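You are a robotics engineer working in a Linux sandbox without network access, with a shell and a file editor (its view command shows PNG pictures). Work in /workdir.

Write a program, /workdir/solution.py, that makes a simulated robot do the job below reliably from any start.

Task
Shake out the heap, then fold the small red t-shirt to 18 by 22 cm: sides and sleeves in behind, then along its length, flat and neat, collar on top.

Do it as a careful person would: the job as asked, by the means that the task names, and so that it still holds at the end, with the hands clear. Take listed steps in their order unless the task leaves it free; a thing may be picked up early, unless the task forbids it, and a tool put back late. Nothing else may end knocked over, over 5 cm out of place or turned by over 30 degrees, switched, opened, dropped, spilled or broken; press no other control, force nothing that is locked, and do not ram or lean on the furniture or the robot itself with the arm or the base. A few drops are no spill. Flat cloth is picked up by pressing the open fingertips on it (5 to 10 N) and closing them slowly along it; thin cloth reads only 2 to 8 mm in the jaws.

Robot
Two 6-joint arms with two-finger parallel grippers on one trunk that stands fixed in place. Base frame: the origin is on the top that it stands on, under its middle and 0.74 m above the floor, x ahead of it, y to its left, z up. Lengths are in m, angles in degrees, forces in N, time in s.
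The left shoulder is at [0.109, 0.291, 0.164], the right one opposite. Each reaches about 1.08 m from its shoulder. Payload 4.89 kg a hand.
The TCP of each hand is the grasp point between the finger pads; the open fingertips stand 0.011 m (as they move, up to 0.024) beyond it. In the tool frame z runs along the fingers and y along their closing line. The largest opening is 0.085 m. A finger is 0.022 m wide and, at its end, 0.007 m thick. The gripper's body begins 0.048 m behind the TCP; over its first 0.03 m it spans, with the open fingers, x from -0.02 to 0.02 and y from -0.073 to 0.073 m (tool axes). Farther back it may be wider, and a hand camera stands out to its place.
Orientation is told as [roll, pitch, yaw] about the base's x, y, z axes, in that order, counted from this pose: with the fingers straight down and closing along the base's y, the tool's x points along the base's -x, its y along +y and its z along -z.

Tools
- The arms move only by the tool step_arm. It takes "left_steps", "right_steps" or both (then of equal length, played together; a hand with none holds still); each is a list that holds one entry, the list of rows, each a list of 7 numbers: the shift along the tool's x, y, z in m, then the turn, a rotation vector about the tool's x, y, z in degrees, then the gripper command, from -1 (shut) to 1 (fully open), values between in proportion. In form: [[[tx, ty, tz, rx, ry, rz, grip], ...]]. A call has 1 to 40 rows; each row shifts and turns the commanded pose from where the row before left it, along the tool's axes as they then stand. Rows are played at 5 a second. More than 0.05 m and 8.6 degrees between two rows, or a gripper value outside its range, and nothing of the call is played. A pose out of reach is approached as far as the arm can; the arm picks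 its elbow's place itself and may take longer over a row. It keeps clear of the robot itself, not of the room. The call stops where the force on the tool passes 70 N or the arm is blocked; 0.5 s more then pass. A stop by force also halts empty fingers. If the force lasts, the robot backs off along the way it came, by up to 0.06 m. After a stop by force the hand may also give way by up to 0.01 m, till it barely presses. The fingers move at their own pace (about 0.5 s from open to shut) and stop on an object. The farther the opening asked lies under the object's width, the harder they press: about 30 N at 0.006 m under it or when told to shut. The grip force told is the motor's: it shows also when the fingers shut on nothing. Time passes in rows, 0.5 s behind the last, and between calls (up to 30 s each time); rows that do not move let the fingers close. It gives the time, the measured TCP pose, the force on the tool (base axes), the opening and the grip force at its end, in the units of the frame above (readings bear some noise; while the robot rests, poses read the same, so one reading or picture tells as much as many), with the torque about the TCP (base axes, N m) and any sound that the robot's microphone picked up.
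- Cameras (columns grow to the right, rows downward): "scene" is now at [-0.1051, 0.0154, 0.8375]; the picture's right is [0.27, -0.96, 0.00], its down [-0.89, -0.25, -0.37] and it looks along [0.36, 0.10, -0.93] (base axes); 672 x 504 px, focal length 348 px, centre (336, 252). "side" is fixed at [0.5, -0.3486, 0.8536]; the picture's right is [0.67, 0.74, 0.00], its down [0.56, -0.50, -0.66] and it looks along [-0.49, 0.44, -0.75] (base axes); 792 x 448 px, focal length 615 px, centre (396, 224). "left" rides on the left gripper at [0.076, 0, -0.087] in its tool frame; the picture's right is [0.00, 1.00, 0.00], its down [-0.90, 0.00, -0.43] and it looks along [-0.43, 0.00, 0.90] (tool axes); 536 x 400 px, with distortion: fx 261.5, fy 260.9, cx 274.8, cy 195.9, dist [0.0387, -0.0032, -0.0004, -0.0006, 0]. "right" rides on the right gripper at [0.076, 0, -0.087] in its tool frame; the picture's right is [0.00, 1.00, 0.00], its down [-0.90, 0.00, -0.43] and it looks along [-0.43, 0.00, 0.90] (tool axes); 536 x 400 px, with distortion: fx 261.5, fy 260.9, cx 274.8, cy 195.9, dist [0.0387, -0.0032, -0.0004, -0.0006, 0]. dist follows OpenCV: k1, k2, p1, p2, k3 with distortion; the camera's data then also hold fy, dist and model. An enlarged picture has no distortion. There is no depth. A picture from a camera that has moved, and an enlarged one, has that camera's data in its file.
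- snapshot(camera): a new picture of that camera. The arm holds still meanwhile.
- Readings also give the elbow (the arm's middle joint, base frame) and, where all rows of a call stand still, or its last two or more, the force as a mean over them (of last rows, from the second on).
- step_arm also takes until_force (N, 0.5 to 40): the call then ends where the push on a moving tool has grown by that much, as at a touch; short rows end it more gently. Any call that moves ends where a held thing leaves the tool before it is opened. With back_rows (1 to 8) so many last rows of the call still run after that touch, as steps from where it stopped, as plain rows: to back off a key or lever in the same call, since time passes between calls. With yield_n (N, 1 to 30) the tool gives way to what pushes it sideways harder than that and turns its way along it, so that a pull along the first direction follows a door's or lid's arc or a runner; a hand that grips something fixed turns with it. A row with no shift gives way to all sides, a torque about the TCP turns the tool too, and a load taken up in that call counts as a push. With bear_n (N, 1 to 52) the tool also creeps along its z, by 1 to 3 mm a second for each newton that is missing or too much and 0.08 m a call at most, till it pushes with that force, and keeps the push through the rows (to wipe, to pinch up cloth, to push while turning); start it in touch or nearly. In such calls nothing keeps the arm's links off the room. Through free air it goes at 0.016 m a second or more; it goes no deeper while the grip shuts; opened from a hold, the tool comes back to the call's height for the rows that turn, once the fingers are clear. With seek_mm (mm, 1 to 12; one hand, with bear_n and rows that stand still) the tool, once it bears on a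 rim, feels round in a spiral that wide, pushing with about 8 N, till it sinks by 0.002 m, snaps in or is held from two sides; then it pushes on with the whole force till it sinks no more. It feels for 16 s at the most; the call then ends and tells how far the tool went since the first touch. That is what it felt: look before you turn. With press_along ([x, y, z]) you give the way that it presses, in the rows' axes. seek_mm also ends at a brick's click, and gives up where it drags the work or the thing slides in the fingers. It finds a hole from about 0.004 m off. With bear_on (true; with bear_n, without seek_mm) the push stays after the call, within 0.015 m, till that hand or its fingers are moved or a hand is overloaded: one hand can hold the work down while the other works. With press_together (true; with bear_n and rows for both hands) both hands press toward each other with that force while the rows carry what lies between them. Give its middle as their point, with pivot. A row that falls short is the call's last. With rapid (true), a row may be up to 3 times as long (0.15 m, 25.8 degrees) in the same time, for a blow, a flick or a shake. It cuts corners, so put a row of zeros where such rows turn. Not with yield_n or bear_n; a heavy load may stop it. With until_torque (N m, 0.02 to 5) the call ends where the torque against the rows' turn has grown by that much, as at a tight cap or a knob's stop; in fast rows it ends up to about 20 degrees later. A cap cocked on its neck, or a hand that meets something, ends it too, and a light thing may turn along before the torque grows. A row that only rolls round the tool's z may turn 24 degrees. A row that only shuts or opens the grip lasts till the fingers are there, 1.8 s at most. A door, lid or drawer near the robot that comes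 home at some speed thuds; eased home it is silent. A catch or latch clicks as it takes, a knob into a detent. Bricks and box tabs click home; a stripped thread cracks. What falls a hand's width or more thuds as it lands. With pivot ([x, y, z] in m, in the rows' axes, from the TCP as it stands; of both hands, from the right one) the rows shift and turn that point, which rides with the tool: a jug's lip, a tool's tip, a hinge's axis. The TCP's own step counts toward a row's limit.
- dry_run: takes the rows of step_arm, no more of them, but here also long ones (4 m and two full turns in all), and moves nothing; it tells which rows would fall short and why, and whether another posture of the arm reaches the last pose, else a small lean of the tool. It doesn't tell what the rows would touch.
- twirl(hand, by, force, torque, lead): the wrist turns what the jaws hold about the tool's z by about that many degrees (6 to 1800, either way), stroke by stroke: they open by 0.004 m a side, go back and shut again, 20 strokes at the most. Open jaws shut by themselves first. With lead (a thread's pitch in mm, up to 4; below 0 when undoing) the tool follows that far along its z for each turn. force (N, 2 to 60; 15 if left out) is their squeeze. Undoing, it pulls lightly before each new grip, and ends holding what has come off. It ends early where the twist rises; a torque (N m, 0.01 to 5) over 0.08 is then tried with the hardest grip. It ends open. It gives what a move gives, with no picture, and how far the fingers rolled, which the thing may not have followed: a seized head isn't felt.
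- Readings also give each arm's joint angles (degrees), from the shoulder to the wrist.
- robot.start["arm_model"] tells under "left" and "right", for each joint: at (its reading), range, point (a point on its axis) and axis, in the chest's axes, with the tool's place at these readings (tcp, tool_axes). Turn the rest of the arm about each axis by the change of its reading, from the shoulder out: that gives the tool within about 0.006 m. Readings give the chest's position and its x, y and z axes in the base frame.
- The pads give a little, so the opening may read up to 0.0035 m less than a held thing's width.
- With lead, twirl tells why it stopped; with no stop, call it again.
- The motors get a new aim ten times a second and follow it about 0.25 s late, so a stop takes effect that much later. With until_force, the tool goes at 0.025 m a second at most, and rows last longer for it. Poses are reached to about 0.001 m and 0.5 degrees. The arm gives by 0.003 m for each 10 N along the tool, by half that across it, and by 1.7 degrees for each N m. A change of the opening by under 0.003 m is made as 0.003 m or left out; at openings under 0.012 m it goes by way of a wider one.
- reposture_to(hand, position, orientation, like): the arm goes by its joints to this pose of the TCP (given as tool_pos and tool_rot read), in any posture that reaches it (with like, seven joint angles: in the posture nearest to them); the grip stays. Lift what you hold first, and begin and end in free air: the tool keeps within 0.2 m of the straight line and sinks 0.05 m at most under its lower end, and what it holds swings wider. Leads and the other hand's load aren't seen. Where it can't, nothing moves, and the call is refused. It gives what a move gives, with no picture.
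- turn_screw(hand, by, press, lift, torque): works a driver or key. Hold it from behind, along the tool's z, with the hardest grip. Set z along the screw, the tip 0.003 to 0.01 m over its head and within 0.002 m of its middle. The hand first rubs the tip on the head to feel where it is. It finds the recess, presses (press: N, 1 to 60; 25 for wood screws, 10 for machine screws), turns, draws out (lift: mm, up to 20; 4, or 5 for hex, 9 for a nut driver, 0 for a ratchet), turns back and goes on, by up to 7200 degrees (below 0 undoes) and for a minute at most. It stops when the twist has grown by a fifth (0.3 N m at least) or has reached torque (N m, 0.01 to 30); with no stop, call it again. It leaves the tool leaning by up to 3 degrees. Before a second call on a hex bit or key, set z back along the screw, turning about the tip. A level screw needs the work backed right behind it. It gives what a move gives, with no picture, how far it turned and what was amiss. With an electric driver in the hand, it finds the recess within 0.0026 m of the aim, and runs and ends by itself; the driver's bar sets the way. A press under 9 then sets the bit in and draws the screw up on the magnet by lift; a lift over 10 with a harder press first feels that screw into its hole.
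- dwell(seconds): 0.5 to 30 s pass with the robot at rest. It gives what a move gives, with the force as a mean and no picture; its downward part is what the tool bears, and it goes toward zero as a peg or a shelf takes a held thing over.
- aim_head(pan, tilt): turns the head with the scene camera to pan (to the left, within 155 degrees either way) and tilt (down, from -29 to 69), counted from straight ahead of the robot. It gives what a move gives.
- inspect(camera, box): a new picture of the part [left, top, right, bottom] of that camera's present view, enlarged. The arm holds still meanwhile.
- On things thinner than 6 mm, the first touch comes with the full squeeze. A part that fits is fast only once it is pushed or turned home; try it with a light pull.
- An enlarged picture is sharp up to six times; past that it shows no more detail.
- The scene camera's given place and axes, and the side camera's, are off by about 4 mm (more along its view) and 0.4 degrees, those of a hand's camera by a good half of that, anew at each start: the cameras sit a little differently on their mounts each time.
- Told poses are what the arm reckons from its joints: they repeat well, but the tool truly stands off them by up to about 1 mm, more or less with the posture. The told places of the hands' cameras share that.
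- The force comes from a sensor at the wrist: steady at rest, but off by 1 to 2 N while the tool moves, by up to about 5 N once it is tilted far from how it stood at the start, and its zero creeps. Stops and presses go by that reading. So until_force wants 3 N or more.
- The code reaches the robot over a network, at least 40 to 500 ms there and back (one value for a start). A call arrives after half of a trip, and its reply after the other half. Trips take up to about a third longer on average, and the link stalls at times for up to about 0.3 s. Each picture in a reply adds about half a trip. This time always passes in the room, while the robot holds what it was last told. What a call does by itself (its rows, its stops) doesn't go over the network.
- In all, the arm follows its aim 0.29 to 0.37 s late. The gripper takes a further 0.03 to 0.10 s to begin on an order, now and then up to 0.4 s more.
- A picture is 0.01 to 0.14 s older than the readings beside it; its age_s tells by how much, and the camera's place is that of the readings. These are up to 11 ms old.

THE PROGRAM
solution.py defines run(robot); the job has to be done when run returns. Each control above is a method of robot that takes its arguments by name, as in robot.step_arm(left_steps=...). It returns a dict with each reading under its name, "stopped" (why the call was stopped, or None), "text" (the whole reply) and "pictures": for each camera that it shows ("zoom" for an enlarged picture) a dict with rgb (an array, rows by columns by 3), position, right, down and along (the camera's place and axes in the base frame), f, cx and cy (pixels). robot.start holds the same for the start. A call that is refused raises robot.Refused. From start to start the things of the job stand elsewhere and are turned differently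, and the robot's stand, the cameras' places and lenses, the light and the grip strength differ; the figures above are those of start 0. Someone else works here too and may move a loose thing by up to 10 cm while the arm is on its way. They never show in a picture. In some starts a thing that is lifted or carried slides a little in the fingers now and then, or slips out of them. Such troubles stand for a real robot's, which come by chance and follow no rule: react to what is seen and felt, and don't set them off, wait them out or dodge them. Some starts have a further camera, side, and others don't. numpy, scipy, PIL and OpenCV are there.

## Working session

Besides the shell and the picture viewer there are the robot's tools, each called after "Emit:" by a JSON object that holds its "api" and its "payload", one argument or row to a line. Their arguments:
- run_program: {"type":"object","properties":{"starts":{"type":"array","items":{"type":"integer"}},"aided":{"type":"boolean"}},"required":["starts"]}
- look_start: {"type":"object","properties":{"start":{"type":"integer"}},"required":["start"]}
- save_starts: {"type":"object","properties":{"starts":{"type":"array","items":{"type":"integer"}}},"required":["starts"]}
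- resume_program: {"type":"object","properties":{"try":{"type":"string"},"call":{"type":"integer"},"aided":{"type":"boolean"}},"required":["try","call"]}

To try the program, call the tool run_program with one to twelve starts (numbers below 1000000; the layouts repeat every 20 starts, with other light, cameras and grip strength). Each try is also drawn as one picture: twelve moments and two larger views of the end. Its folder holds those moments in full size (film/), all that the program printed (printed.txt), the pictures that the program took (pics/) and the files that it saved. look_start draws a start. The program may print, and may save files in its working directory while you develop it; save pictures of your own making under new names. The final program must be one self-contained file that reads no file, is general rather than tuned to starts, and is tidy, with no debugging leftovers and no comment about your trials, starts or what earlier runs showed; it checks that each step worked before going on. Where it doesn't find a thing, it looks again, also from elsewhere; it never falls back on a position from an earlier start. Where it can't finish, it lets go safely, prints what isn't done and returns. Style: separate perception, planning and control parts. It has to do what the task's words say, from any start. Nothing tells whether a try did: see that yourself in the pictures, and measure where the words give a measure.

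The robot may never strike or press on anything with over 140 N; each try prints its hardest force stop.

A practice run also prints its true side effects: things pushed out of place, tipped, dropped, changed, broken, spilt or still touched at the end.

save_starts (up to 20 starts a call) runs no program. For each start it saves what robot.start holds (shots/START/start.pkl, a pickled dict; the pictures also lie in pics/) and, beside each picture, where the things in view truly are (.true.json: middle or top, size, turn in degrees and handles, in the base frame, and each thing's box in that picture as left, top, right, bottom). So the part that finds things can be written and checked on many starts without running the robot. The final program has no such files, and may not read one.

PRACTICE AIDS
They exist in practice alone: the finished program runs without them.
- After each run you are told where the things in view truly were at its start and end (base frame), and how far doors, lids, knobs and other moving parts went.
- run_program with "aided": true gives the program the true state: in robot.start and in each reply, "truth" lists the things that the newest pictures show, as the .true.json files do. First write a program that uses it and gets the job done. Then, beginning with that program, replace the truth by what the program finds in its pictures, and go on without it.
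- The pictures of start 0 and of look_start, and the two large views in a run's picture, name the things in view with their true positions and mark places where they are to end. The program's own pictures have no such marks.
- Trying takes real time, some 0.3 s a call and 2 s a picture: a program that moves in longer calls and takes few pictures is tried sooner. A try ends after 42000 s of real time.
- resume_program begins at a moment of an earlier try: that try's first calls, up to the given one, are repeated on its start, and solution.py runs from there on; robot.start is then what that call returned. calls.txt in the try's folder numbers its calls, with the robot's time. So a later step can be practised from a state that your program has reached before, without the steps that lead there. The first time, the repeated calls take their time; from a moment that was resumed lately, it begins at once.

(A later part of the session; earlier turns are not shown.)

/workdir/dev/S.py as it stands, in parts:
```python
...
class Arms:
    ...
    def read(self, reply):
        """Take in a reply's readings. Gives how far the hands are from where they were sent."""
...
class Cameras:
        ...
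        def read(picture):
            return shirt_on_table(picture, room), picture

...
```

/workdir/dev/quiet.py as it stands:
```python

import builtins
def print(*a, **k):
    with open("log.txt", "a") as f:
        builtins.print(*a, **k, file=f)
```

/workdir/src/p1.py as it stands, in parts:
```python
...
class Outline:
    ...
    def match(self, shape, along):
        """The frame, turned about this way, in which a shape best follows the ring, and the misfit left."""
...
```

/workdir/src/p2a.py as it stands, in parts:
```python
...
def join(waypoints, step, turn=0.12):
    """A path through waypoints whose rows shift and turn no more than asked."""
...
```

```bash
cd /workdir; cat > dev/pw.py <<'E'
import sys,glob,re,ast
for run in sys.argv[1].split(','):
  for d in sorted(glob.glob(f'/workdir/runs/{run}_start*'),key=lambda d:int(d.split('start')[-1])):
    L=open(d+'/log.txt').read().split('\n'); out=[]
    S=[k for k,l in enumerate(L) if re.match(r'#\d+ step_arm',l)]
    w=lambda t:tuple(map(float,t.split(' w ')[1].split()))
    ck=lambda k:float(L[k].split('clock ')[1].split()[0])
    for n,k in enumerate(S):
        if "'bear_n': 6" in L[k]:
            out.append('%4.1fs '%(ck(k)-ck(S[n-1]))+' '.join('%.1f(%2.0f)>%4.1f'%(1000*w(L[k+a])[0],w(L[k+a])[1],1000*w(L[S[n+1]+a])[0]) for a in (1,2)))
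    print(run,'%2s'%d.split('start')[-1],' | '.join(out[-int(sys.argv[2]):]))
E
python3 dev/pw.py 013,014,018 4; grep -n "^#6[45] " -A4 runs/018_start27/log.txt | cut -c1-250
```

```text
013  0  7.3s 3.3(30)> 3.0 3.3(12)> 3.3 |  2.9s 3.3(30)> 3.3 2.2(21)> 2.2 |  2.5s 2.2(24)> 2.2 3.3(25)> 3.3 |  7.7s 2.2(10)> 1.9 3.7( 6)> 3.0
013  1  8.6s 3.1(39)> 3.1 3.1(18)> 3.1 |  2.7s 4.3(28)> 3.9 2.7(25)> 2.7 |  2.4s 3.9(37)> 3.5 4.3(30)> 4.3 |  7.8s 2.3( 6)> 2.0 2.0(35)> 2.0
013  2  7.5s 3.6(18)> 3.2 2.8(43)> 2.8 |  7.6s 7.2( 5)> 2.8 2.4(26)> 2.4 |  2.8s 2.4(37)> 2.4 2.4(35)> 2.4 |  7.4s 2.0(17)> 2.0 2.8(26)> 2.8
013  3  3.2s 4.4(21)> 4.4 2.8(21)> 2.8 |  7.6s 7.2( 3)> 3.2 6.8( 4)> 4.0 |  7.6s 0.0(10)>40.0 3.2(21)>40.0 |  7.6s 3.2(21)> 3.2 3.6( 9)> 3.2
013  4 12.6s 4.0(14)> 4.0 3.6(43)> 3.6 |  2.8s 3.6(43)> 3.6 3.3(28)> 3.3 |  7.3s 2.6(43)> 2.3 5.3( 4)> 3.3 | 12.1s 1.7(15)> 1.7 3.3(26)> 3.3
013  5  3.0s 3.2(26)> 3.2 4.5(17)> 4.0 |  7.2s 8.0( 3)> 2.7 2.5(26)> 2.5 |  2.5s 2.7(22)> 2.7 2.7(17)> 2.7 |  7.2s 2.5(11)> 2.5 3.2( 6)> 2.0
013  6  3.2s 4.4(30)> 4.0 2.8(26)> 2.8 |  3.4s 2.8(30)> 2.8 2.4(30)> 2.4 |  2.5s 2.4(38)> 2.4 3.2(42)> 3.2 |  7.9s 0.8(12)> 0.8 3.6(16)> 3.6
013  7  3.6s 3.3(28)> 3.3 3.3(17)> 3.3 |  7.0s 2.7(13)> 2.7 2.4(22)> 2.4 |  2.7s 2.7(22)> 2.7 2.7(20)> 2.7 |  7.8s 1.5(26)> 1.5 2.7(10)> 2.7
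013  8  7.8s 3.1(33)> 3.1 3.9(12)> 3.6 |  2.7s 3.1(26)> 3.1 3.1(28)> 3.1 |  3.0s 2.8(31)> 2.8 2.5(28)> 2.5 |  7.5s 3.1(10)> 2.8 0.8(11)> 0.8
013  9  7.5s 3.4(12)> 3.4 3.0(14)> 3.0 |  2.5s 3.0(33)> 3.0 2.3(25)> 2.3 |  2.7s 3.0(28)> 3.0 2.7(26)> 2.7 |  7.3s 2.3( 6)> 2.3 3.4(20)> 3.0
013 10  4.0s 3.3(24)> 3.3 3.3(24)> 3.3 |  3.3s 3.6(14)> 3.6 3.3(15)> 3.3 |  7.7s 8.9( 3)> 4.3 2.6(18)> 2.3 |  8.1s 3.3( 9)> 2.3 0.7( 1)> 0.0
013 11  2.8s 3.2(29)> 3.2 3.6(27)> 3.2 |  2.9s 4.1(32)> 4.1 2.4(25)> 2.4 |  2.9s 3.2(27)> 3.2 2.4(33)> 2.4 |  7.5s 2.0(16)> 2.0 2.4(41)> 2.4
014  0  7.6s 3.3(30)> 3.0 3.3(10)> 3.3 |  7.3s 5.2( 4)> 2.2 3.0(29)> 3.0 |  7.3s 8.1( 3)> 2.2 2.2(24)> 2.2 |  7.7s 4.4(30)> 4.4 3.0(13)> 3.0
014  2  3.6s 2.8(43)> 2.8 3.2(26)> 3.2 |  2.0s 3.6( 9)> 3.6 2.4(39)> 2.4 |  2.0s 2.8(43)> 2.8 3.2(43)> 3.2 |  2.6s 2.4( 6)> 2.4 3.6(14)> 3.2
014  7  2.1s 2.7( 6)> 2.7 3.6(22)> 3.6 |  2.0s 3.3( 5)>31.5 0.0(22)>32.1 |  7.2s 2.4(18)>32.4 0.0(13)>32.1 |  7.0s 6.9( 4)> 2.4 2.1(18)> 2.1
014 10  7.6s 4.0( 8)> 3.6 3.6(24)> 3.3 |  7.9s 7.9( 3)> 2.6 2.6(16)> 2.6 |  3.4s 2.6(20)> 2.6 2.6(20)> 2.6 |  7.9s 4.0(24)> 4.0 2.6( 7)> 2.3
014 12  7.7s 3.2(42)> 3.2 3.2(19)> 3.2 |  2.8s 2.4(40)> 2.4 2.4(40)> 2.4 |  2.6s 2.7(35)> 2.7 2.7(42)> 2.7 |  7.5s 1.9(20)> 1.9 2.7(41)> 2.7
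014 13  7.6s 3.2(31)> 3.2 3.6(11)> 3.6 |  1.8s 4.1(31)> 4.1 2.4(29)> 2.4 |  1.8s 3.2(23)> 3.2 2.8(15)> 2.8 |  1.8s 4.8(16)> 3.6 4.8(12)> 3.6
014 14  7.6s 3.8( 9)> 3.5 3.5(11)> 3.2 |  2.8s 3.8( 7)> 3.5 3.2(27)> 3.2 |  2.2s 3.8(27)> 3.8 5.1( 5)> 4.8 |  2.4s 3.8(27)> 3.2 3.8(27)> 3.5
014 15  1.9s 3.6(22)> 3.6 2.4(14)> 2.4 |  2.0s 3.3(22)> 3.3 2.7( 8)> 2.7 |  2.0s 0.0( 1)>33.9 0.0( 0)>33.9 |  7.4s 2.1(22)> 2.1 7.5( 2)> 2.1
014 16  1.9s 1.7(37)> 1.7 3.7(35)> 3.7 |  1.9s 3.1(32)> 3.1 2.0(33)> 2.0 |  1.9s 0.0(14)>27.9 2.4(20)>28.6 |  2.1s 3.1(37)> 3.1 2.7(31)> 2.7
014 17  3.1s 3.1(25)> 3.1 3.6(25)> 3.6 |  7.1s 2.5(18)> 2.5 6.4( 3)> 3.6 |  2.9s 3.1(20)> 3.1 2.8(23)> 2.8 |  7.3s 6.7( 4)> 3.1 2.5(13)> 2.0
014 18  7.8s 2.9(24)> 2.9 4.0( 6)> 4.0 |  2.1s 2.4(23)> 2.4 3.5(23)> 3.5 |  2.3s 4.4(24)> 4.0 4.4(24)> 4.0 |  2.2s 4.4(15)> 4.0 4.4( 8)> 3.3
014 19  2.2s 4.3( 6)> 4.3 3.6( 9)> 3.6 |  2.3s 5.8( 4)> 5.0 5.0( 4)> 5.0 |  2.2s 0.7( 0)>39.6 3.6( 5)>40.3 |  7.6s 2.9(10)> 2.5 4.7( 6)> 4.3
018 20  2.9s 2.8(33)> 2.8 2.4(33)> 2.4 |  2.6s 3.2(30)> 3.2 2.4(33)> 2.4 |  4.7s 2.0(24)>36.0 0.0(23)>36.0 |  7.6s 7.6( 4)> 3.6 5.2( 4)> 2.0
018 21  3.0s 2.4(41)> 2.4 3.1(41)> 3.1 |  7.3s 2.7(20)> 2.7 2.4(41)> 2.4 |  2.3s 2.4(26)> 2.4 2.4(26)> 2.4 |  7.5s 7.1( 4)> 2.7 4.1(10)> 3.7
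018 22  7.3s 7.2( 4)> 2.9 3.2(31)> 3.2 |  2.1s 3.2(24)> 3.2 2.4(31)> 2.4 | 12.1s 2.9(31)>40.0 0.8( 2)>40.3 |  2.9s 4.8(31)> 4.5 2.9(31)> 2.9
018 23  2.9s 2.9(36)> 2.9 3.2(25)> 3.2 |  3.2s 2.0(32)>40.0 0.0(25)>40.0 |  7.6s 2.0(15)>40.0 0.0( 6)>40.0 |  7.6s 2.3(12)> 2.0 2.0(13)> 1.6
018 24  7.7s 3.3(15)> 3.3 3.3(35)> 3.3 |  7.5s 7.0( 5)> 3.3 2.2(34)> 2.2 |  7.4s 7.8( 3)> 3.3 3.7(29)> 3.7 |  7.7s 3.0(11)> 3.0 3.3(16)> 3.3
018 25  7.7s 4.0(32)> 4.0 4.0(12)> 3.6 |  2.9s 2.7(22)> 2.7 2.4(22)> 2.4 |  7.5s 3.2(25)> 3.2 7.6( 4)> 3.6 |  7.9s 3.2(13)> 3.2 4.0( 7)> 3.2
018 26  2.9s 3.1(39)> 3.1 3.1(39)> 3.1 |  2.6s 2.7(38)> 2.7 2.3(32)> 2.3 | 12.0s 0.0( 1)>35.9 2.0(25)>35.5 | 12.3s 2.0(21)> 2.0 2.3(30)> 2.0
018 27  2.2s 3.1(26)> 3.1 2.5(19)> 2.5 |  2.2s 2.5(27)> 2.5 2.8(24)> 2.8 |  7.4s 2.8(30)> 2.8 8.1( 3)> 0.0 |  7.3s 8.4( 5)> 3.6 8.4( 6)> 7.6
018 28  3.2s 3.3(33)> 3.3 4.5(21)> 3.9 |  2.9s 3.6(22)> 3.6 2.4(32)> 2.4 |  7.3s 3.6( 4)> 3.6 2.7(32)> 2.7 |  7.3s 8.4( 5)> 3.3 2.4(22)> 2.1
018 29  3.2s 3.3(44)> 3.3 3.6(28)> 3.3 |  2.7s 2.7(32)> 2.4 2.4(35)> 2.4 |  2.5s 2.7(30)> 2.7 3.3(34)> 3.3 | 12.1s 3.3(10)> 2.7 3.3(44)> 3.3
018 30  7.8s 3.2(25)> 3.2 3.2( 9)> 3.2 |  3.5s 3.2(25)> 3.2 3.2(22)> 3.2 |  2.9s 2.4(19)> 2.4 2.8(17)> 2.8 |  8.0s 2.8( 6)> 2.4 2.4(10)> 2.4
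018 31  7.6s 2.9(15)> 2.9 3.6( 8)> 3.1 |  2.4s 3.6(30)> 3.6 2.3(26)> 2.3 |  7.6s 5.7( 4)> 5.2 3.1(30)> 3.1 |  7.6s 2.1(14)> 2.1 8.3( 4)> 2.3
187:#64 step_arm 6 {'until_force': 4} real 76 clock 148.2 stopped in row 6 (right hand): the force on the tool changed by as much as was asked; the commanded pose now lies on the row's line, as far along as the tool got
188-      l [0.2924, 0.2121, 0.0258] [-4.9, -2.7, -1.1] F [0.0, -0.1, 2.1] w 0.0364 0.5
189-      r [0.4305, 0.2033, 0.0258] [4.5, -2.3, 178.9] F [-0.1, -0.2, 2.2] w 0.0361 0.1
190:#65 step_arm 6 {'bear_n': 6} real 374 clock 155.6 
191-      l [0.2934, 0.2118, 0.0274] [-4.8, -2.6, -0.8] F [-1.5, -0.1, 6.1] w 0.0028 29.6
192-      r [0.4313, 0.2036, 0.0275] [4.7, -2.5, 178.9] F [-1.0, 0.8, 6.7] w 0.0081 3.2
193-#66 snapshot  {'camera': 'left'} real 9 clock None 
194-#67 snapshot  {'camera': 'right'} real 23 clock None 
```

```bash
cd /workdir; ls; ls dev src runs; wc -l src/*; cat dev/build.sh
```

```text
__pycache__
dev
pics
runs
shots
solution.py
src
src_old_010
src_old_013
src_old_015
start0
dev:
S.py
base.py
build.sh
common.py
common2.py
dbg.py
e1.py
e2.py
e3.py
e4.py
e5.py
e6.py
e7.py
e8.py
edges.py
finals.py
hang.py
hump.py
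ids.py
kin.py
last.py
log.py
mk.sh
mock0.py
mock1.py
pinches.py
pw.py
pz.py
quiet.py
r1.py
res.sh
sheet.py
sizes.py
sleeves.py
stage.py
starts0.jpg
starts1.jpg
starts2.jpg
starts3.jpg
t_blk.py
t_dry.py
t_feas.py
t_fit.py
t_lay.py
t_mc.py
t_neck.py
t_room.py
t_room2.py
t_room3.py
t_top.py
tail13.py
tap.py
tops.py
util.py
v.jpg
v1.jpg
v13.py
v14.py
v15.py
v16.py
v2.jpg
widths.py

runs:
003_start2
004_start1
004_start3
004_start4
004_start7
005_start0
006_start1
006_start10
006_start11
006_start12
006_start15
006_start17
006_start2
006_start3
006_start4
006_start5
006_start7
006_start9
007_start0
007_start1
007_start12
007_start13
007_start14
007_start2
007_start3
007_start4
007_start5
007_start6
007_start7
007_start9
008_start1
008_start10
008_start14
008_start19
009_start0
009_start1
009_start10
009_start11
009_start2
009_start3
009_start4
009_start5
009_start6
009_start7
009_start8
009_start9
010_start0
010_start1
010_start10
010_start11
010_start2
010_start3
010_start4
010_start5
010_start6
010_start7
010_start8
010_start9
011_start9
012_start9
013_start0
013_start1
013_start10
013_start11
013_start2
013_start3
013_start4
013_start5
013_start6
013_start7
013_start8
013_start9
014_start0
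014_start10
014_start12
014_start13
014_start14
014_start15
014_start16
014_start17
014_start18
014_start19
014_start2
014_start7
015_start0
015_start1
015_start10
015_start12
015_start13
015_start15
015_start2
015_start3
015_start4
015_start5
015_start7
015_start8
018_start20
018_start21
018_start22
018_start23
018_start24
018_start25
018_start26
018_start27
018_start28
018_start29
018_start30
018_start31

src:
p0.py
p1.py
p2a.py
p2b.py
p3.py
p4.py
   56 src/p0.py
  293 src/p1.py
  154 src/p2a.py
  326 src/p2b.py
  155 src/p3.py
  225 src/p4.py
 1209 total
#!/bin/bash
# build.sh extra files...  -> solution.py (dev build); no arguments: the final file
cd /workdir; cat src/p0.py src/p1.py src/p2a.py src/p2b.py src/p3.py src/p4.py > dev/S.py
if [ $# = 0 ]; then cp dev/S.py solution.py; else cat dev/S.py dev/quiet.py dev/ids.py "$@" > solution.py; fi
```

```bash
cd /workdir; cat src/p0.py src/p4.py
```

```text
"""Shake out a heaped red t-shirt and fold it to 18 by 22 cm with two arms.

Perception turns pictures into top views of the table and reads the shirt's
outline in them. Planning chooses grips and hand paths that keep clear of the
robot and the room. Control plays them and checks the readings. The job puts
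the steps in order and looks at the result of each before it goes on.

A hand's state is (x, y, z, roll, pitch, yaw) in m and rad: the point between
its shut fingertips and its orientation. Both hands make an array (2, 6), left
first, and a path is an array (rows, 2, 6).
"""
import contextlib
import functools
import itertools
import math
from collections import namedtuple

import cv2
import numpy as np
from scipy.ndimage import gaussian_filter1d, map_coordinates
from scipy.spatial import cKDTree
from scipy.spatial.transform import Rotation

FOLDED_WIDTH, FOLDED_LENGTH = 0.18, 0.22
HANDS = ("left", "right")
UP = np.array([0.0, 0.0, 1.0])


class Setback(Exception):
    """A step did not work as planned."""


class Miss(Setback):
    """The hands did not take the cloth along, and it lies about as it did."""


class Slip(Setback):
    """The cloth has left a hand."""


def unit(vector):
    return vector / np.maximum(np.linalg.norm(vector, axis=-1, keepdims=True), 1e-9)


def across(direction):
    """The level direction a quarter turn to the left of the given one."""
    return np.array([-direction[1], direction[0]])


def heading(direction):
    return math.atan2(direction[1], direction[0])


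def wrap(angle):
    return (angle + math.pi) % (2 * math.pi) - math.pi



# --------------------------------------------------------------------------
# The job
# --------------------------------------------------------------------------

MOST_LIFTS = 14
SIZE_TOLERANCE = 0.025
# Seen aslant, the packet's near side adds about this much to its width.
SEEN_SIDE = 0.015


class Job:
    """The steps in their order, each with the look that tells whether it worked."""

    def __init__(self, robot):
        self.arms, self.cameras = Arms(robot), Cameras(robot)
        self.room = self.cameras.search(lambda picture: Room(picture, robot_capsules(self.arms.state)))
        self.outline = self.picture = self.last_held = None
        self.likely_along = np.array([1.0, 0.0])
        self.lifts = self.misses = 0
        self.left_to_do = []

    def park(self):
        """Take the hands out of the view; if they are stuck, first give the arms more room."""
        try:
            self.arms.travel(park_pose(self.arms.state, self.room), self.room)
        except Setback:
            self.arms.play(relax(raised(self.arms.state, 0.03)[None], ROAM, self.room, spare=0.025))
            self.arms.travel(park_pose(self.arms.state, self.room), self.room)

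    def look(self):
        self.park()
        self.outline, self.picture = self.cameras.find_shirt(self.room)

    def look_at_shirt(self):
        self.look()
        return Shirt(self.outline, self.picture, self.likely_along)

    def let_go(self):
        """Set down what the hands hold and open them."""
        if self.arms.holding.any():
            with contextlib.suppress(Setback):
                self.arms.play_on(set_down_path(self.arms.state, self.arms.holding, self.room))
        if self.arms.opening == 0:
            self.arms.release(LIFT_OPENING)

    @property
    def depth(self):
        """How much farther in the cloth is gripped after misses."""
        return 0.004 * (self.misses % 4)

    def touch(self, path, opening, thickness):
        """Touch the cloth as planned, corrected by the hands' own view. Gives the path that begins there."""
        self.arms.travel(path[0], self.room, opening)
        pictures = [self.cameras.snapshot(hand) for hand in HANDS]
        shift, fit = cloth_shift(self.outline, pictures, path[1, :, :2])
        if fit > 0.7:
            path = path + np.r_[shift, 0, 0, 0, 0]
        elif not self.misses:
            raise Miss("the shirt is not where it was seen")
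        self.arms.touch(path[1], thickness)
        return path[1:]

    def take(self, path, opening, thickness):
        path = self.touch(path, opening, thickness)
        if not self.arms.pinch():
            self.arms.release(opening)
            raise Miss("a hand has pinched too little cloth")
        return path

    def shake(self, path, widest):
        """Lift the cloth, draw it taut and shake it. Gives how far it hangs down."""
        self.lifts += 1
        self.arms.carry(path[1:np.argmax(path[:, 0, 2]) + 1])
        self.arms.carry(stretch_path(self.arms.state, widest)[1:], until_force=3)
        self.arms.carry(shake_path(self.arms.state), rapid=True)
        view = [[HANG[0], HANG[1] + side * 0.3, z] for side in (1, -1) for z in (0.0, HANG[2] + 0.02)]
        return hanging_length(self.cameras.enlarged(view), self.arms.state)

    def lay(self, wishes):
        path = first_possible(lambda wish: lay_path(wish, self.room), wishes)
        self.arms.play(path[1:-SWEEP_ROWS])
        self.last_held = self.arms.state[:, :2]
        self.arms.sweep_off(path[-SWEEP_ROWS:], 0.03)
        self.likely_along = np.array([1.0, 0.0] if abs(bar_angle(path[-1])) < 1 else [0.0, 1.0])
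        self.misses = 0

    def lift_by_corners(self):
        pairs = corner_grips(self.outline, self.last_held, self.depth)[self.misses // 4:]
        path = first_possible(lambda grips: plan_pinch(grips, lambda pinch, _: lift_path(pinch), self.room), pairs)
        older_first = np.argsort(hung_by(path[1, :, :2], self.last_held))
        length = self.shake(self.take(path, LIFT_OPENING, 0.015), 0.54)
        wishes = crosswise_lays(self.arms.state, length, self.room)
        if hand_span(self.arms.state) < 0.36 and length > 0.33:
            angles = (math.pi / 2, -math.pi / 2)
            wishes = lengthwise_lays(self.arms.state, angles, min(length, 0.45), self.room) + wishes
        self.lay(wishes)
        self.last_held = self.last_held[older_first]

    def lift_by_hem(self, hem, turn_over):
        path = plan_pinch(hem_grips(self.outline, hem, self.depth),
                          lambda pinch, _: hem_carry(pinch, hem, turn_over, self.room), self.room)
        path = self.take(path, LIFT_OPENING, 0.005)
        length = self.shake(path, HEM_SPAN + 0.04)
        angles = [hem_lay_angle(path[0], hem, turn_over)]
        self.lay(lengthwise_lays(self.arms.state, angles, SHIRT_LENGTH, self.room)
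                 + crosswise_lays(self.arms.state, length, self.room))

    def draw_out_sleeves(self, body):
        path = first_possible(
            lambda way: plan_pinch(sleeve_strokes(self.outline, body, self.room, heading(way)), stroke_path, self.room),
            (body.left, body.along))
        self.arms.stroke(self.touch(path, 0.0, 0.015))

    def can_fold_sides(self, body):
        try:
            for side in (1, -1):
                plan_fold(side_fold(side, self.outline, body, self.room, 0), self.room)
        except Setback:
            return False
        return True

    def shake_out(self):
        """Lift, shake and lay the shirt till it lies open on its front. Gives its body frame."""
        lifts_before, hem_tries, smoothings = self.lifts, 0, 0
        self.misses = 0
        while self.misses < 10:
            shirt, shaken = self.look_at_shirt(), self.lifts > lifts_before
            if shaken and shirt.is_face_down and shirt.sleeve_reach < SLEEVE_OUT - 0.015:
                with contextlib.suppress(Setback):
                    self.draw_out_sleeves(shirt.body)
                shirt = self.look_at_shirt()
            if shaken and shirt.is_face_down:
                settled = shirt.is_smooth or smoothings >= 2 or self.lifts >= MOST_LIFTS
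                if settled and self.can_fold_sides(shirt.body):
                    return shirt.body
                smoothings += 1
            if self.lifts >= MOST_LIFTS:
                break
            by_hem = shirt.hem_is_spread and hem_tries < 3
            hem_tries = 0 if not by_hem or shirt.is_open and not self.misses else hem_tries + 1
            try:
                if by_hem:
                    self.lift_by_hem(shirt.hem, turn_over=not shirt.is_face_down)
                else:
                    self.lift_by_corners()
            except Setback as setback:
                print("Trying again:", setback)
                self.misses += 1
                self.let_go()
        raise Setback("the shirt could not be laid open")

    def carry_over(self, fold):
        """Take a flap over its line; if it slips on the way there, take it back."""
        path = self.take(plan_fold(fold, self.room), fold.opening, 0.015)
        arch, sweep = path[:-SWEEP_ROWS], path[-SWEEP_ROWS:]
        try:
            for part in np.split(arch[1:], [len(arch) // 3]):
                self.arms.carry(part)
        except Slip as slip:
            if self.arms.row_of(arch) < 0.75 * len(arch):
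                self.arms.play_on(np.concatenate([arch[:0:-1], [raised(arch[0], 0.006)]]))
                self.arms.sweep_off(with_sweep(self.arms.state[None], -fold.inward, 0.005)[1:], 0.03)
                raise Miss("the cloth has slipped") from slip
            self.arms.play_on(arch)
        self.arms.sweep_off(sweep, 0.016 + fold.sweep / 4)

    def look_for(self, ring, body, tolerance):
        """Look for a shirt with this outline, wherever it now lies. Gives its body frame."""
        self.look()
        shape = np.column_stack(body.measure(np.vstack([ring, ring[:1]])))
        body, misfit = self.outline.match(shape, body.along)
        if misfit > tolerance:
            raise Setback("the shirt has not the shape that it should have")
        return body

    def fold(self, choose, body):
        """Make one fold and check it. Gives the body frame as it then lies."""
        for self.misses in range(4):
            fold, ring = choose(self.outline, body, self.room, self.depth), self.outline.ring
            try:
                self.carry_over(fold)
                return self.look_for(ring[(ring - fold.line) @ fold.inward > 0], body, 0.014)
            except Miss as miss:
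                print("Trying again:", miss)
                body = self.look_for(ring, body, 0.018)
        raise Setback("the cloth could not be taken over the fold")

    def check_packet(self, body):
        width, length, filled = packet_size(self.outline, body)
        width -= SEEN_SIDE
        size = f"{100 * width:.1f} by {100 * length:.1f} cm"
        if max(abs(width - FOLDED_WIDTH), abs(length - FOLDED_LENGTH)) > SIZE_TOLERANCE or filled < 0.85:
            raise Setback(f"the packet measures {size} and fills {filled:.0%} of that")
        if creased_share(self.picture, self.outline, body) > 0.03:
            raise Setback("the packet's top is not smooth")
        print("The shirt is folded to", size)

    def attempt(self):
        self.left_to_do = ["shake out", "fold one side in", "fold the other side in", "fold along the length"]
        body = self.shake_out()
        for choose in (functools.partial(side_fold, 1), functools.partial(side_fold, -1), length_fold):
            del self.left_to_do[0]
            body = self.fold(choose, body)
        self.check_packet(body)


def run(robot):
    try:
        job = Job(robot)
    except Setback as setback:
        print("Nothing is done:", setback)
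        return
    for _ in range(4):
        try:
            return job.attempt()
        except Setback as setback:
            print("Setback:", setback)
            with contextlib.suppress(Setback):
                job.let_go()
                job.park()
        if job.lifts >= MOST_LIFTS:
            break
    print("Not done:", ", ".join(job.left_to_do))
```

```bash
cd /workdir; cat src/p1.py
```

```text
# --------------------------------------------------------------------------
# Perception
# --------------------------------------------------------------------------

def project(picture, points):
    """Pixel columns and rows of base-frame points; far outside if not ahead of the camera."""
    ray = np.asarray(points, float) - picture["position"]
    depth = ray @ picture["along"]
    ahead = depth > 0.02
    depth = np.where(ahead, depth, 1.0)
    x, y = ray @ picture["right"] / depth, ray @ picture["down"] / depth
    if "dist" in picture:
        k1, k2, p1, p2, k3 = picture["dist"]
        r2 = np.minimum(x * x + y * y, 2.5)
        scale = 1 + r2 * (k1 + r2 * (k2 + r2 * k3))
        x, y = (x * scale + 2 * p1 * x * y + p2 * (r2 + 2 * x * x),
                y * scale + 2 * p2 * x * y + p1 * (r2 + 2 * y * y))
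    pixels = np.stack([picture["cx"] + picture["f"] * x,
                       picture["cy"] + picture.get("fy", picture["f"]) * y], -1)
    return np.where(ahead[..., None], pixels, -1e4)


def is_red(rgb):
    r, g, b = np.moveaxis(cv2.GaussianBlur(rgb, (0, 0), 0.8).astype(np.float32), -1, 0)
    return (r > 35) & (g < 0.56 * r) & (g - b < 0.27 * (r - b))


def disc(radius):
    return cv2.getStructuringElement(cv2.MORPH_ELLIPSE, (2 * radius + 1, 2 * radius + 1))


def largest_part(mask):
    count, labels, stats, _ = cv2.connectedComponentsWithStats(mask.astype(np.uint8))
    if count < 2:
        return np.zeros(mask.shape, bool)
    return labels == 1 + np.argmax(stats[1:, cv2.CC_STAT_AREA])


class Grid:
    """Square cells on a plane, by default the table top; rows run along its first axis."""

    def __init__(self, low, high, cell, origin=(0, 0, 0.004), axes=((1, 0, 0), (0, 1, 0))):
        self.low, self.cell = np.array(low, float), cell
        first, second = (np.arange(a, b, cell) for a, b in zip(low, high))
        self.places = np.stack(np.meshgrid(first, second, indexing="ij"), -1)
        self.points = np.asarray(origin, float) + self.places @ np.asarray(axes, float)

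    def draw(self, picture, image=None):
        """The picture (or an image of the same size) as it falls on the plane."""
        pixels = project(picture, self.points).astype(np.float32) - 0.5
        image = picture["rgb"] if image is None else image
        return cv2.remap(np.ascontiguousarray(image), pixels, None, cv2.INTER_LINEAR)

    def seen(self, picture, hidden=None):
        free = np.ones(picture["rgb"].shape[:2], bool) if hidden is None else ~hidden
        return self.draw(picture, free.astype(np.uint8) * 255) > 250

    def sample(self, image, places):
        index = np.moveaxis((np.asarray(places) - self.low) / self.cell, -1, 0)
        return map_coordinates(image, index, order=1, mode="nearest")


def robot_shadow(picture, capsules):
    """Mask of the picture's pixels that the robot itself covers."""
    mask = np.zeros(picture["rgb"].shape[:2], np.uint8)
    for start, end, radius in capsules:
        centres = np.linspace(start, end, 24)
        depths = (centres - picture["position"]) @ picture["along"]
        for pixel, depth in zip(project(picture, centres), depths):
            if depth > 0.1:
                size = picture["f"] * (1.25 * radius + 0.008) / depth
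                cv2.circle(mask, (int(pixel[0]), int(pixel[1])), int(size), 1, -1)
    return mask.astype(bool)


class Room:
    """The table's far and right edges, where walls are taken to stand, and the things on it."""

    THING_HEIGHT = 0.10

    def __init__(self, picture, capsules):
        self.grid = grid = Grid((-0.3, -0.8), (1.0, 0.8), 0.004, origin=(0, 0, 0))
        rgb = grid.draw(picture)
        seen = grid.seen(picture, robot_shadow(picture, capsules))
        x, y = np.moveaxis(grid.places, -1, 0)
        red = is_red(rgb)
        colour = cv2.GaussianBlur(rgb.astype(np.float32), (0, 0), 1.0)
        light = colour.sum(-1) + 1
        warmth = (colour[..., 0] - colour[..., 2]) / light
        bare = seen & ~red & (np.abs(x - 0.3) < 0.2) & (np.abs(y) < 0.25)
        wood = seen & (warmth > 0.68 * np.median(warmth[bare])) & (light > 100)
        wood = largest_part(cv2.morphologyEx(wood.astype(np.uint8), cv2.MORPH_OPEN, disc(2)))
        if wood.sum() * grid.cell ** 2 < 0.15:
            raise Setback("the table is not in view")
        ahead, beside = wood & (np.abs(y - 0.1) < 0.3), wood & (x < 0.05)
        self.far = np.percentile(np.where(ahead, x, -1).max(0)[ahead.any(0)], 75)
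        self.right = min(np.percentile(np.where(beside, y, 1).min(1)[beside.any(1)], 15), -0.51)
        near_cloth = cv2.dilate(largest_part(red).astype(np.uint8), disc(8)).astype(bool)
        dark = (light < 0.66 * np.median(light[bare])) & seen & ~near_cloth
        dark &= (x > 0.22) & (x < self.far - 0.012) & (y > self.right + 0.012) & (y < 0.42)
        dark = cv2.morphologyEx(dark.astype(np.uint8), cv2.MORPH_OPEN, disc(2))
        _, labels, stats, _ = cv2.connectedComponentsWithStats(cv2.morphologyEx(dark, cv2.MORPH_CLOSE, disc(7)))
        large = (labels > 0) & (stats[labels, cv2.CC_STAT_AREA] * grid.cell ** 2 > 0.001)
        # A thing's lit parts look like the table, so all that lies behind a dark part counts as taken.
        self.things = np.maximum.accumulate(large, axis=0).astype(np.uint8)
        self.distance = grid.cell * (cv2.distanceTransform(1 - self.things, cv2.DIST_L2, 5).clip(0, 200)
                                     - cv2.distanceTransform(self.things, cv2.DIST_L2, 5))

    def thing_gap(self, points):
        """Distance from base-frame points to the nearest thing on the table."""
        aside = self.grid.sample(self.distance, points[..., :2])
        return np.maximum(aside, points[..., 2] - self.THING_HEIGHT)


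class Frame:
    """Places on the table told as (along, to the left) from an origin."""

    def __init__(self, origin, along):
        self.origin, self.along, self.left = origin, along, across(along)

    def place(self, along, left):
        return self.origin + along * self.along + left * self.left

    def measure(self, places):
        return (places - self.origin) @ self.along, (places - self.origin) @ self.left


def evenly_spaced(line, step):
    walked = np.r_[0, np.cumsum(np.linalg.norm(np.diff(line, axis=0), axis=1))]
    return np.stack([np.interp(np.arange(0, walked[-1], step), walked, column) for column in line.T], -1)


Corner = namedtuple("Corner", "place outward")


class Outline:
    """The cloth's outline on a plane: a ring of evenly spaced points, the cloth on its left."""

    STEP = 0.002

    def __init__(self, grid, mask):
        mask = cv2.morphologyEx(mask.astype(np.uint8), cv2.MORPH_CLOSE, disc(2))
        mask = largest_part(cv2.morphologyEx(mask, cv2.MORPH_OPEN, disc(1)))
        if mask.sum() * grid.cell ** 2 < 0.004:
            raise Setback("the shirt is not in view")
        contours, _ = cv2.findContours(mask.astype(np.uint8), cv2.RETR_EXTERNAL, cv2.CHAIN_APPROX_NONE)
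        self.grid = grid
        self.mask = cv2.drawContours(np.zeros(mask.shape, np.uint8), contours, 0, 1, -1).astype(bool)
        self.inside = grid.places[self.mask]
        self.area = len(self.inside) * grid.cell ** 2
        self.centre = self.inside.mean(0)
        ring = gaussian_filter1d(grid.low + grid.cell * contours[0][:, 0, ::-1], 1.5, axis=0, mode="wrap")
        if np.sum(ring[:, 0] * np.roll(ring[:, 1], -1) - ring[:, 1] * np.roll(ring[:, 0], -1)) < 0:
            ring = ring[::-1]
        self.ring = evenly_spaced(np.vstack([ring, ring[:1]]), self.STEP)

    def corners(self, reach=0.022, least_turn=math.radians(40)):
        """The places where the outline turns outward sharply, and at least its four sharpest bends."""
        span = int(reach / self.STEP)
        before = unit(self.ring - np.roll(self.ring, span, 0))
        after = unit(np.roll(self.ring, -span, 0) - self.ring)
        turn = np.arctan2(before[:, 0] * after[:, 1] - before[:, 1] * after[:, 0], (before * after).sum(1))
        peak = np.max([np.roll(turn, k) for k in range(-span, span + 1)], 0)
        least_turn = min(least_turn, np.sort(turn[turn == peak])[-4:][0])
        return [Corner(self.ring[i], unit(before[i] - after[i]))
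                for i in np.flatnonzero((turn == peak) & (turn >= least_turn))]

    def edge(self, frame, way, at):
        """How far the cloth reaches from a frame's origin in one way, on the line through a place."""
        on_line = np.abs((self.ring - at) @ across(way)) < 0.006
        if not on_line.any():
            raise Setback("the shirt's edge is not where it should be")
        reach = (self.ring[on_line] - frame.origin) @ way
        return reach[reach > reach.max() - 0.012].mean()

    def match(self, shape, along):
        """The frame, turned about this way, in which a shape best follows the ring, and the misfit left."""
        model = evenly_spaced(np.array(shape), self.STEP) @ [1, 1j]
        ring, tree = self.ring @ [1, 1j], cKDTree(self.ring)
        pieces = ring[(np.arange(0, len(ring), 2)[:, None] + np.arange(len(model))) % len(ring)]
        for narrowed in (40, 40, 10, 10) + (1,) * 12:
            turns = np.exp(1j * np.angle(pieces @ (model - model.mean()).conj()))
            origins = pieces.mean(1) - turns * model.mean()
            placed = origins[:, None] + turns[:, None] * model
            misfits = np.sqrt(np.mean(np.abs(placed - pieces) ** 2, 1))
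            misfits += np.abs(turns - complex(*along)) > 0.8
            best = np.argsort(misfits)[:narrowed]
            pieces = ring[tree.query(np.stack([placed[best].real, placed[best].imag], -1))[1]]
        origin, turn = origins[best[0]], turns[best[0]]
        return Frame(np.array([origin.real, origin.imag]), np.array([turn.real, turn.imag])), misfits[best[0]]


def red_outline(picture, grid):
    return Outline(grid, grid.draw(picture, is_red(picture["rgb"]).astype(np.uint8) * 255) > 127)


def shirt_on_table(picture, room):
    outline = red_outline(picture, Grid((-0.1, room.right), (room.far + 0.02, 0.55), 0.0015))
    pixels = project(picture, np.column_stack([outline.ring, np.zeros(len(outline.ring))]))
    if (pixels < 4).any() or (pixels > np.array(picture["rgb"].shape[1::-1]) - 4).any():
        raise Setback("the shirt is only partly in view")
    return outline


def hanging_length(picture, state):
    """How far the cloth hangs down between the hands."""
    height = state[:, 2].mean()
    grid = Grid((-0.35, 0.0), (0.35, height + 0.02), 0.0015, origin=np.r_[state[:, :2].mean(0), 0],
                axes=(np.r_[unit(state[0, :2] - state[1, :2]), 0], UP))
    return height - red_outline(picture, grid).ring[:, 1].min()


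def dark_lines(picture, frame, low, high):
    """A millimetre grid on a part of a frame, and how much darker than around it the cloth is there."""
    grid = Grid(low, high, 0.001, origin=np.r_[frame.origin, 0.004], axes=(np.r_[frame.along, 0], np.r_[frame.left, 0]))
    light = np.log(grid.draw(picture)[..., 0].astype(np.float32) + 1)
    return grid, cv2.GaussianBlur(light, (0, 0), 4) - cv2.GaussianBlur(light, (0, 0), 1)


def front_seam(picture, neck):
    """How clearly the deep, dark seam of the front's collar shows below a neck."""
    grid, dark = dark_lines(picture, neck, (-0.11, -0.09), (0.0, 0.09))
    across_neck = np.linspace(-0.8, 0.8, 50)
    arcs = [np.column_stack([-0.008 - depth * (1 - across_neck ** 2) ** 0.75 + skew * across_neck,
                             middle + half * across_neck])
            for depth, half, middle, skew in itertools.product(
                np.arange(0.044, 0.072, 0.002), (0.057, 0.06, 0.063, 0.066),
                np.arange(-0.009, 0.01, 0.003), (-0.004, 0, 0.004))]
    return grid.sample(dark.clip(-0.05, 0.05), np.array(arcs)).mean(1).max()


def sleeve_end(outline, body, side):
    """The outer end of the sleeve on one side (1: left, -1: right) of a body frame."""
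    along, left = body.measure(outline.ring)
    tip = outline.ring[np.argmax(np.where(along > 0.2, side * left + 0.3 * along, -1))]
    around = outline.inside[np.linalg.norm(outline.inside - tip, axis=1) < 0.035]
    return Corner(tip, unit(tip - around.mean(0)))


class Shirt:
    """What an outline and its picture tell of an unfolded shirt; body runs from the hem's middle to the neck."""

    HEM_SHAPE = [(0.18, 0.154), (0, 0.154), (0, -0.154), (0.18, -0.154)]

    def __init__(self, outline, picture, likely_along):
        fits = [outline.match(self.HEM_SHAPE, way)
                for way in (likely_along, across(likely_along), -across(likely_along), -likely_along)]
        self.hem, misfit = fits[0] if fits[0][1] < 0.012 else min(fits, key=lambda fit: fit[1])
        self.hem_is_spread = misfit < 0.012
        along, left = self.hem.measure(outline.ring)
        ends = [outline.ring[np.argmax(np.where(np.abs(side * left - 0.06) < 0.04, along, -1))] for side in (1, -1)]
        neck = Frame(np.mean(ends, 0), across(unit(ends[1] - ends[0])))
        self.body = Frame(self.hem.origin, unit(neck.origin - self.hem.origin))
        length = np.linalg.norm(neck.origin - self.hem.origin)
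        self.is_open = (self.hem_is_spread and length > 0.37 and neck.along @ self.body.along > 0.95
                        and 0.08 < np.linalg.norm(ends[1] - ends[0]) < 0.14)
        self.is_face_down = self.is_open and front_seam(picture, neck) < 0.025
        self.sleeve_reach = min(side * self.body.measure(sleeve_end(outline, self.body, side).place)[1]
                                for side in (1, -1))
        self.is_smooth = self.is_open and length > 0.405 and self.sleeve_reach > 0.175


def packet_size(outline, body):
    """Width and length of the folded shirt, and the share of that rectangle which it fills."""
    _, sides, angle = cv2.minAreaRect(outline.ring.astype(np.float32))
    lengthwise = abs(math.cos(math.radians(angle) - heading(body.along))) > math.sqrt(0.5)
    width, length = sides[::-1] if lengthwise else sides
    return width, length, outline.area / (width * length)


def creased_share(picture, outline, body):
    """The share of the folded shirt's chest, between the collar and the fold, that lies in deep creases."""
    _, dark = dark_lines(picture, Frame(outline.centre, body.along), (-0.01, -0.065), (0.08, 0.065))
    return (dark > 0.1).mean()


def cloth_shift(outline, pictures, places):
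    """How far the cloth around some places lies from an outline in close pictures, and how well it fits there."""
    half, search, cell = 0.045, 0.03, 0.001
    score, weight = 0.0, 1.0
    for picture, place in zip(pictures, places):
        close = Grid(place - half, place + half - cell / 2, cell)
        wide = Grid(place - half - search, place + half + search - cell / 2, cell)
        seen = close.seen(picture, picture["rgb"].max(-1) < 45)
        red = close.draw(picture, is_red(picture["rgb"]).astype(np.uint8) * 255) > 127
        expected = outline.grid.sample(outline.mask.astype(np.float32), wide.places)
        score = score + cv2.matchTemplate(2 * expected - 1, ((2 * red - 1) * seen).astype(np.float32), cv2.TM_CCORR)
        weight += seen.sum()
    shifts = search - cell * np.stack(np.indices(score.shape), -1)
    score = score / weight - 20 * (shifts ** 2).sum(-1)
    best = np.unravel_index(score.argmax(), score.shape)
    return shifts[best], score[best]
```

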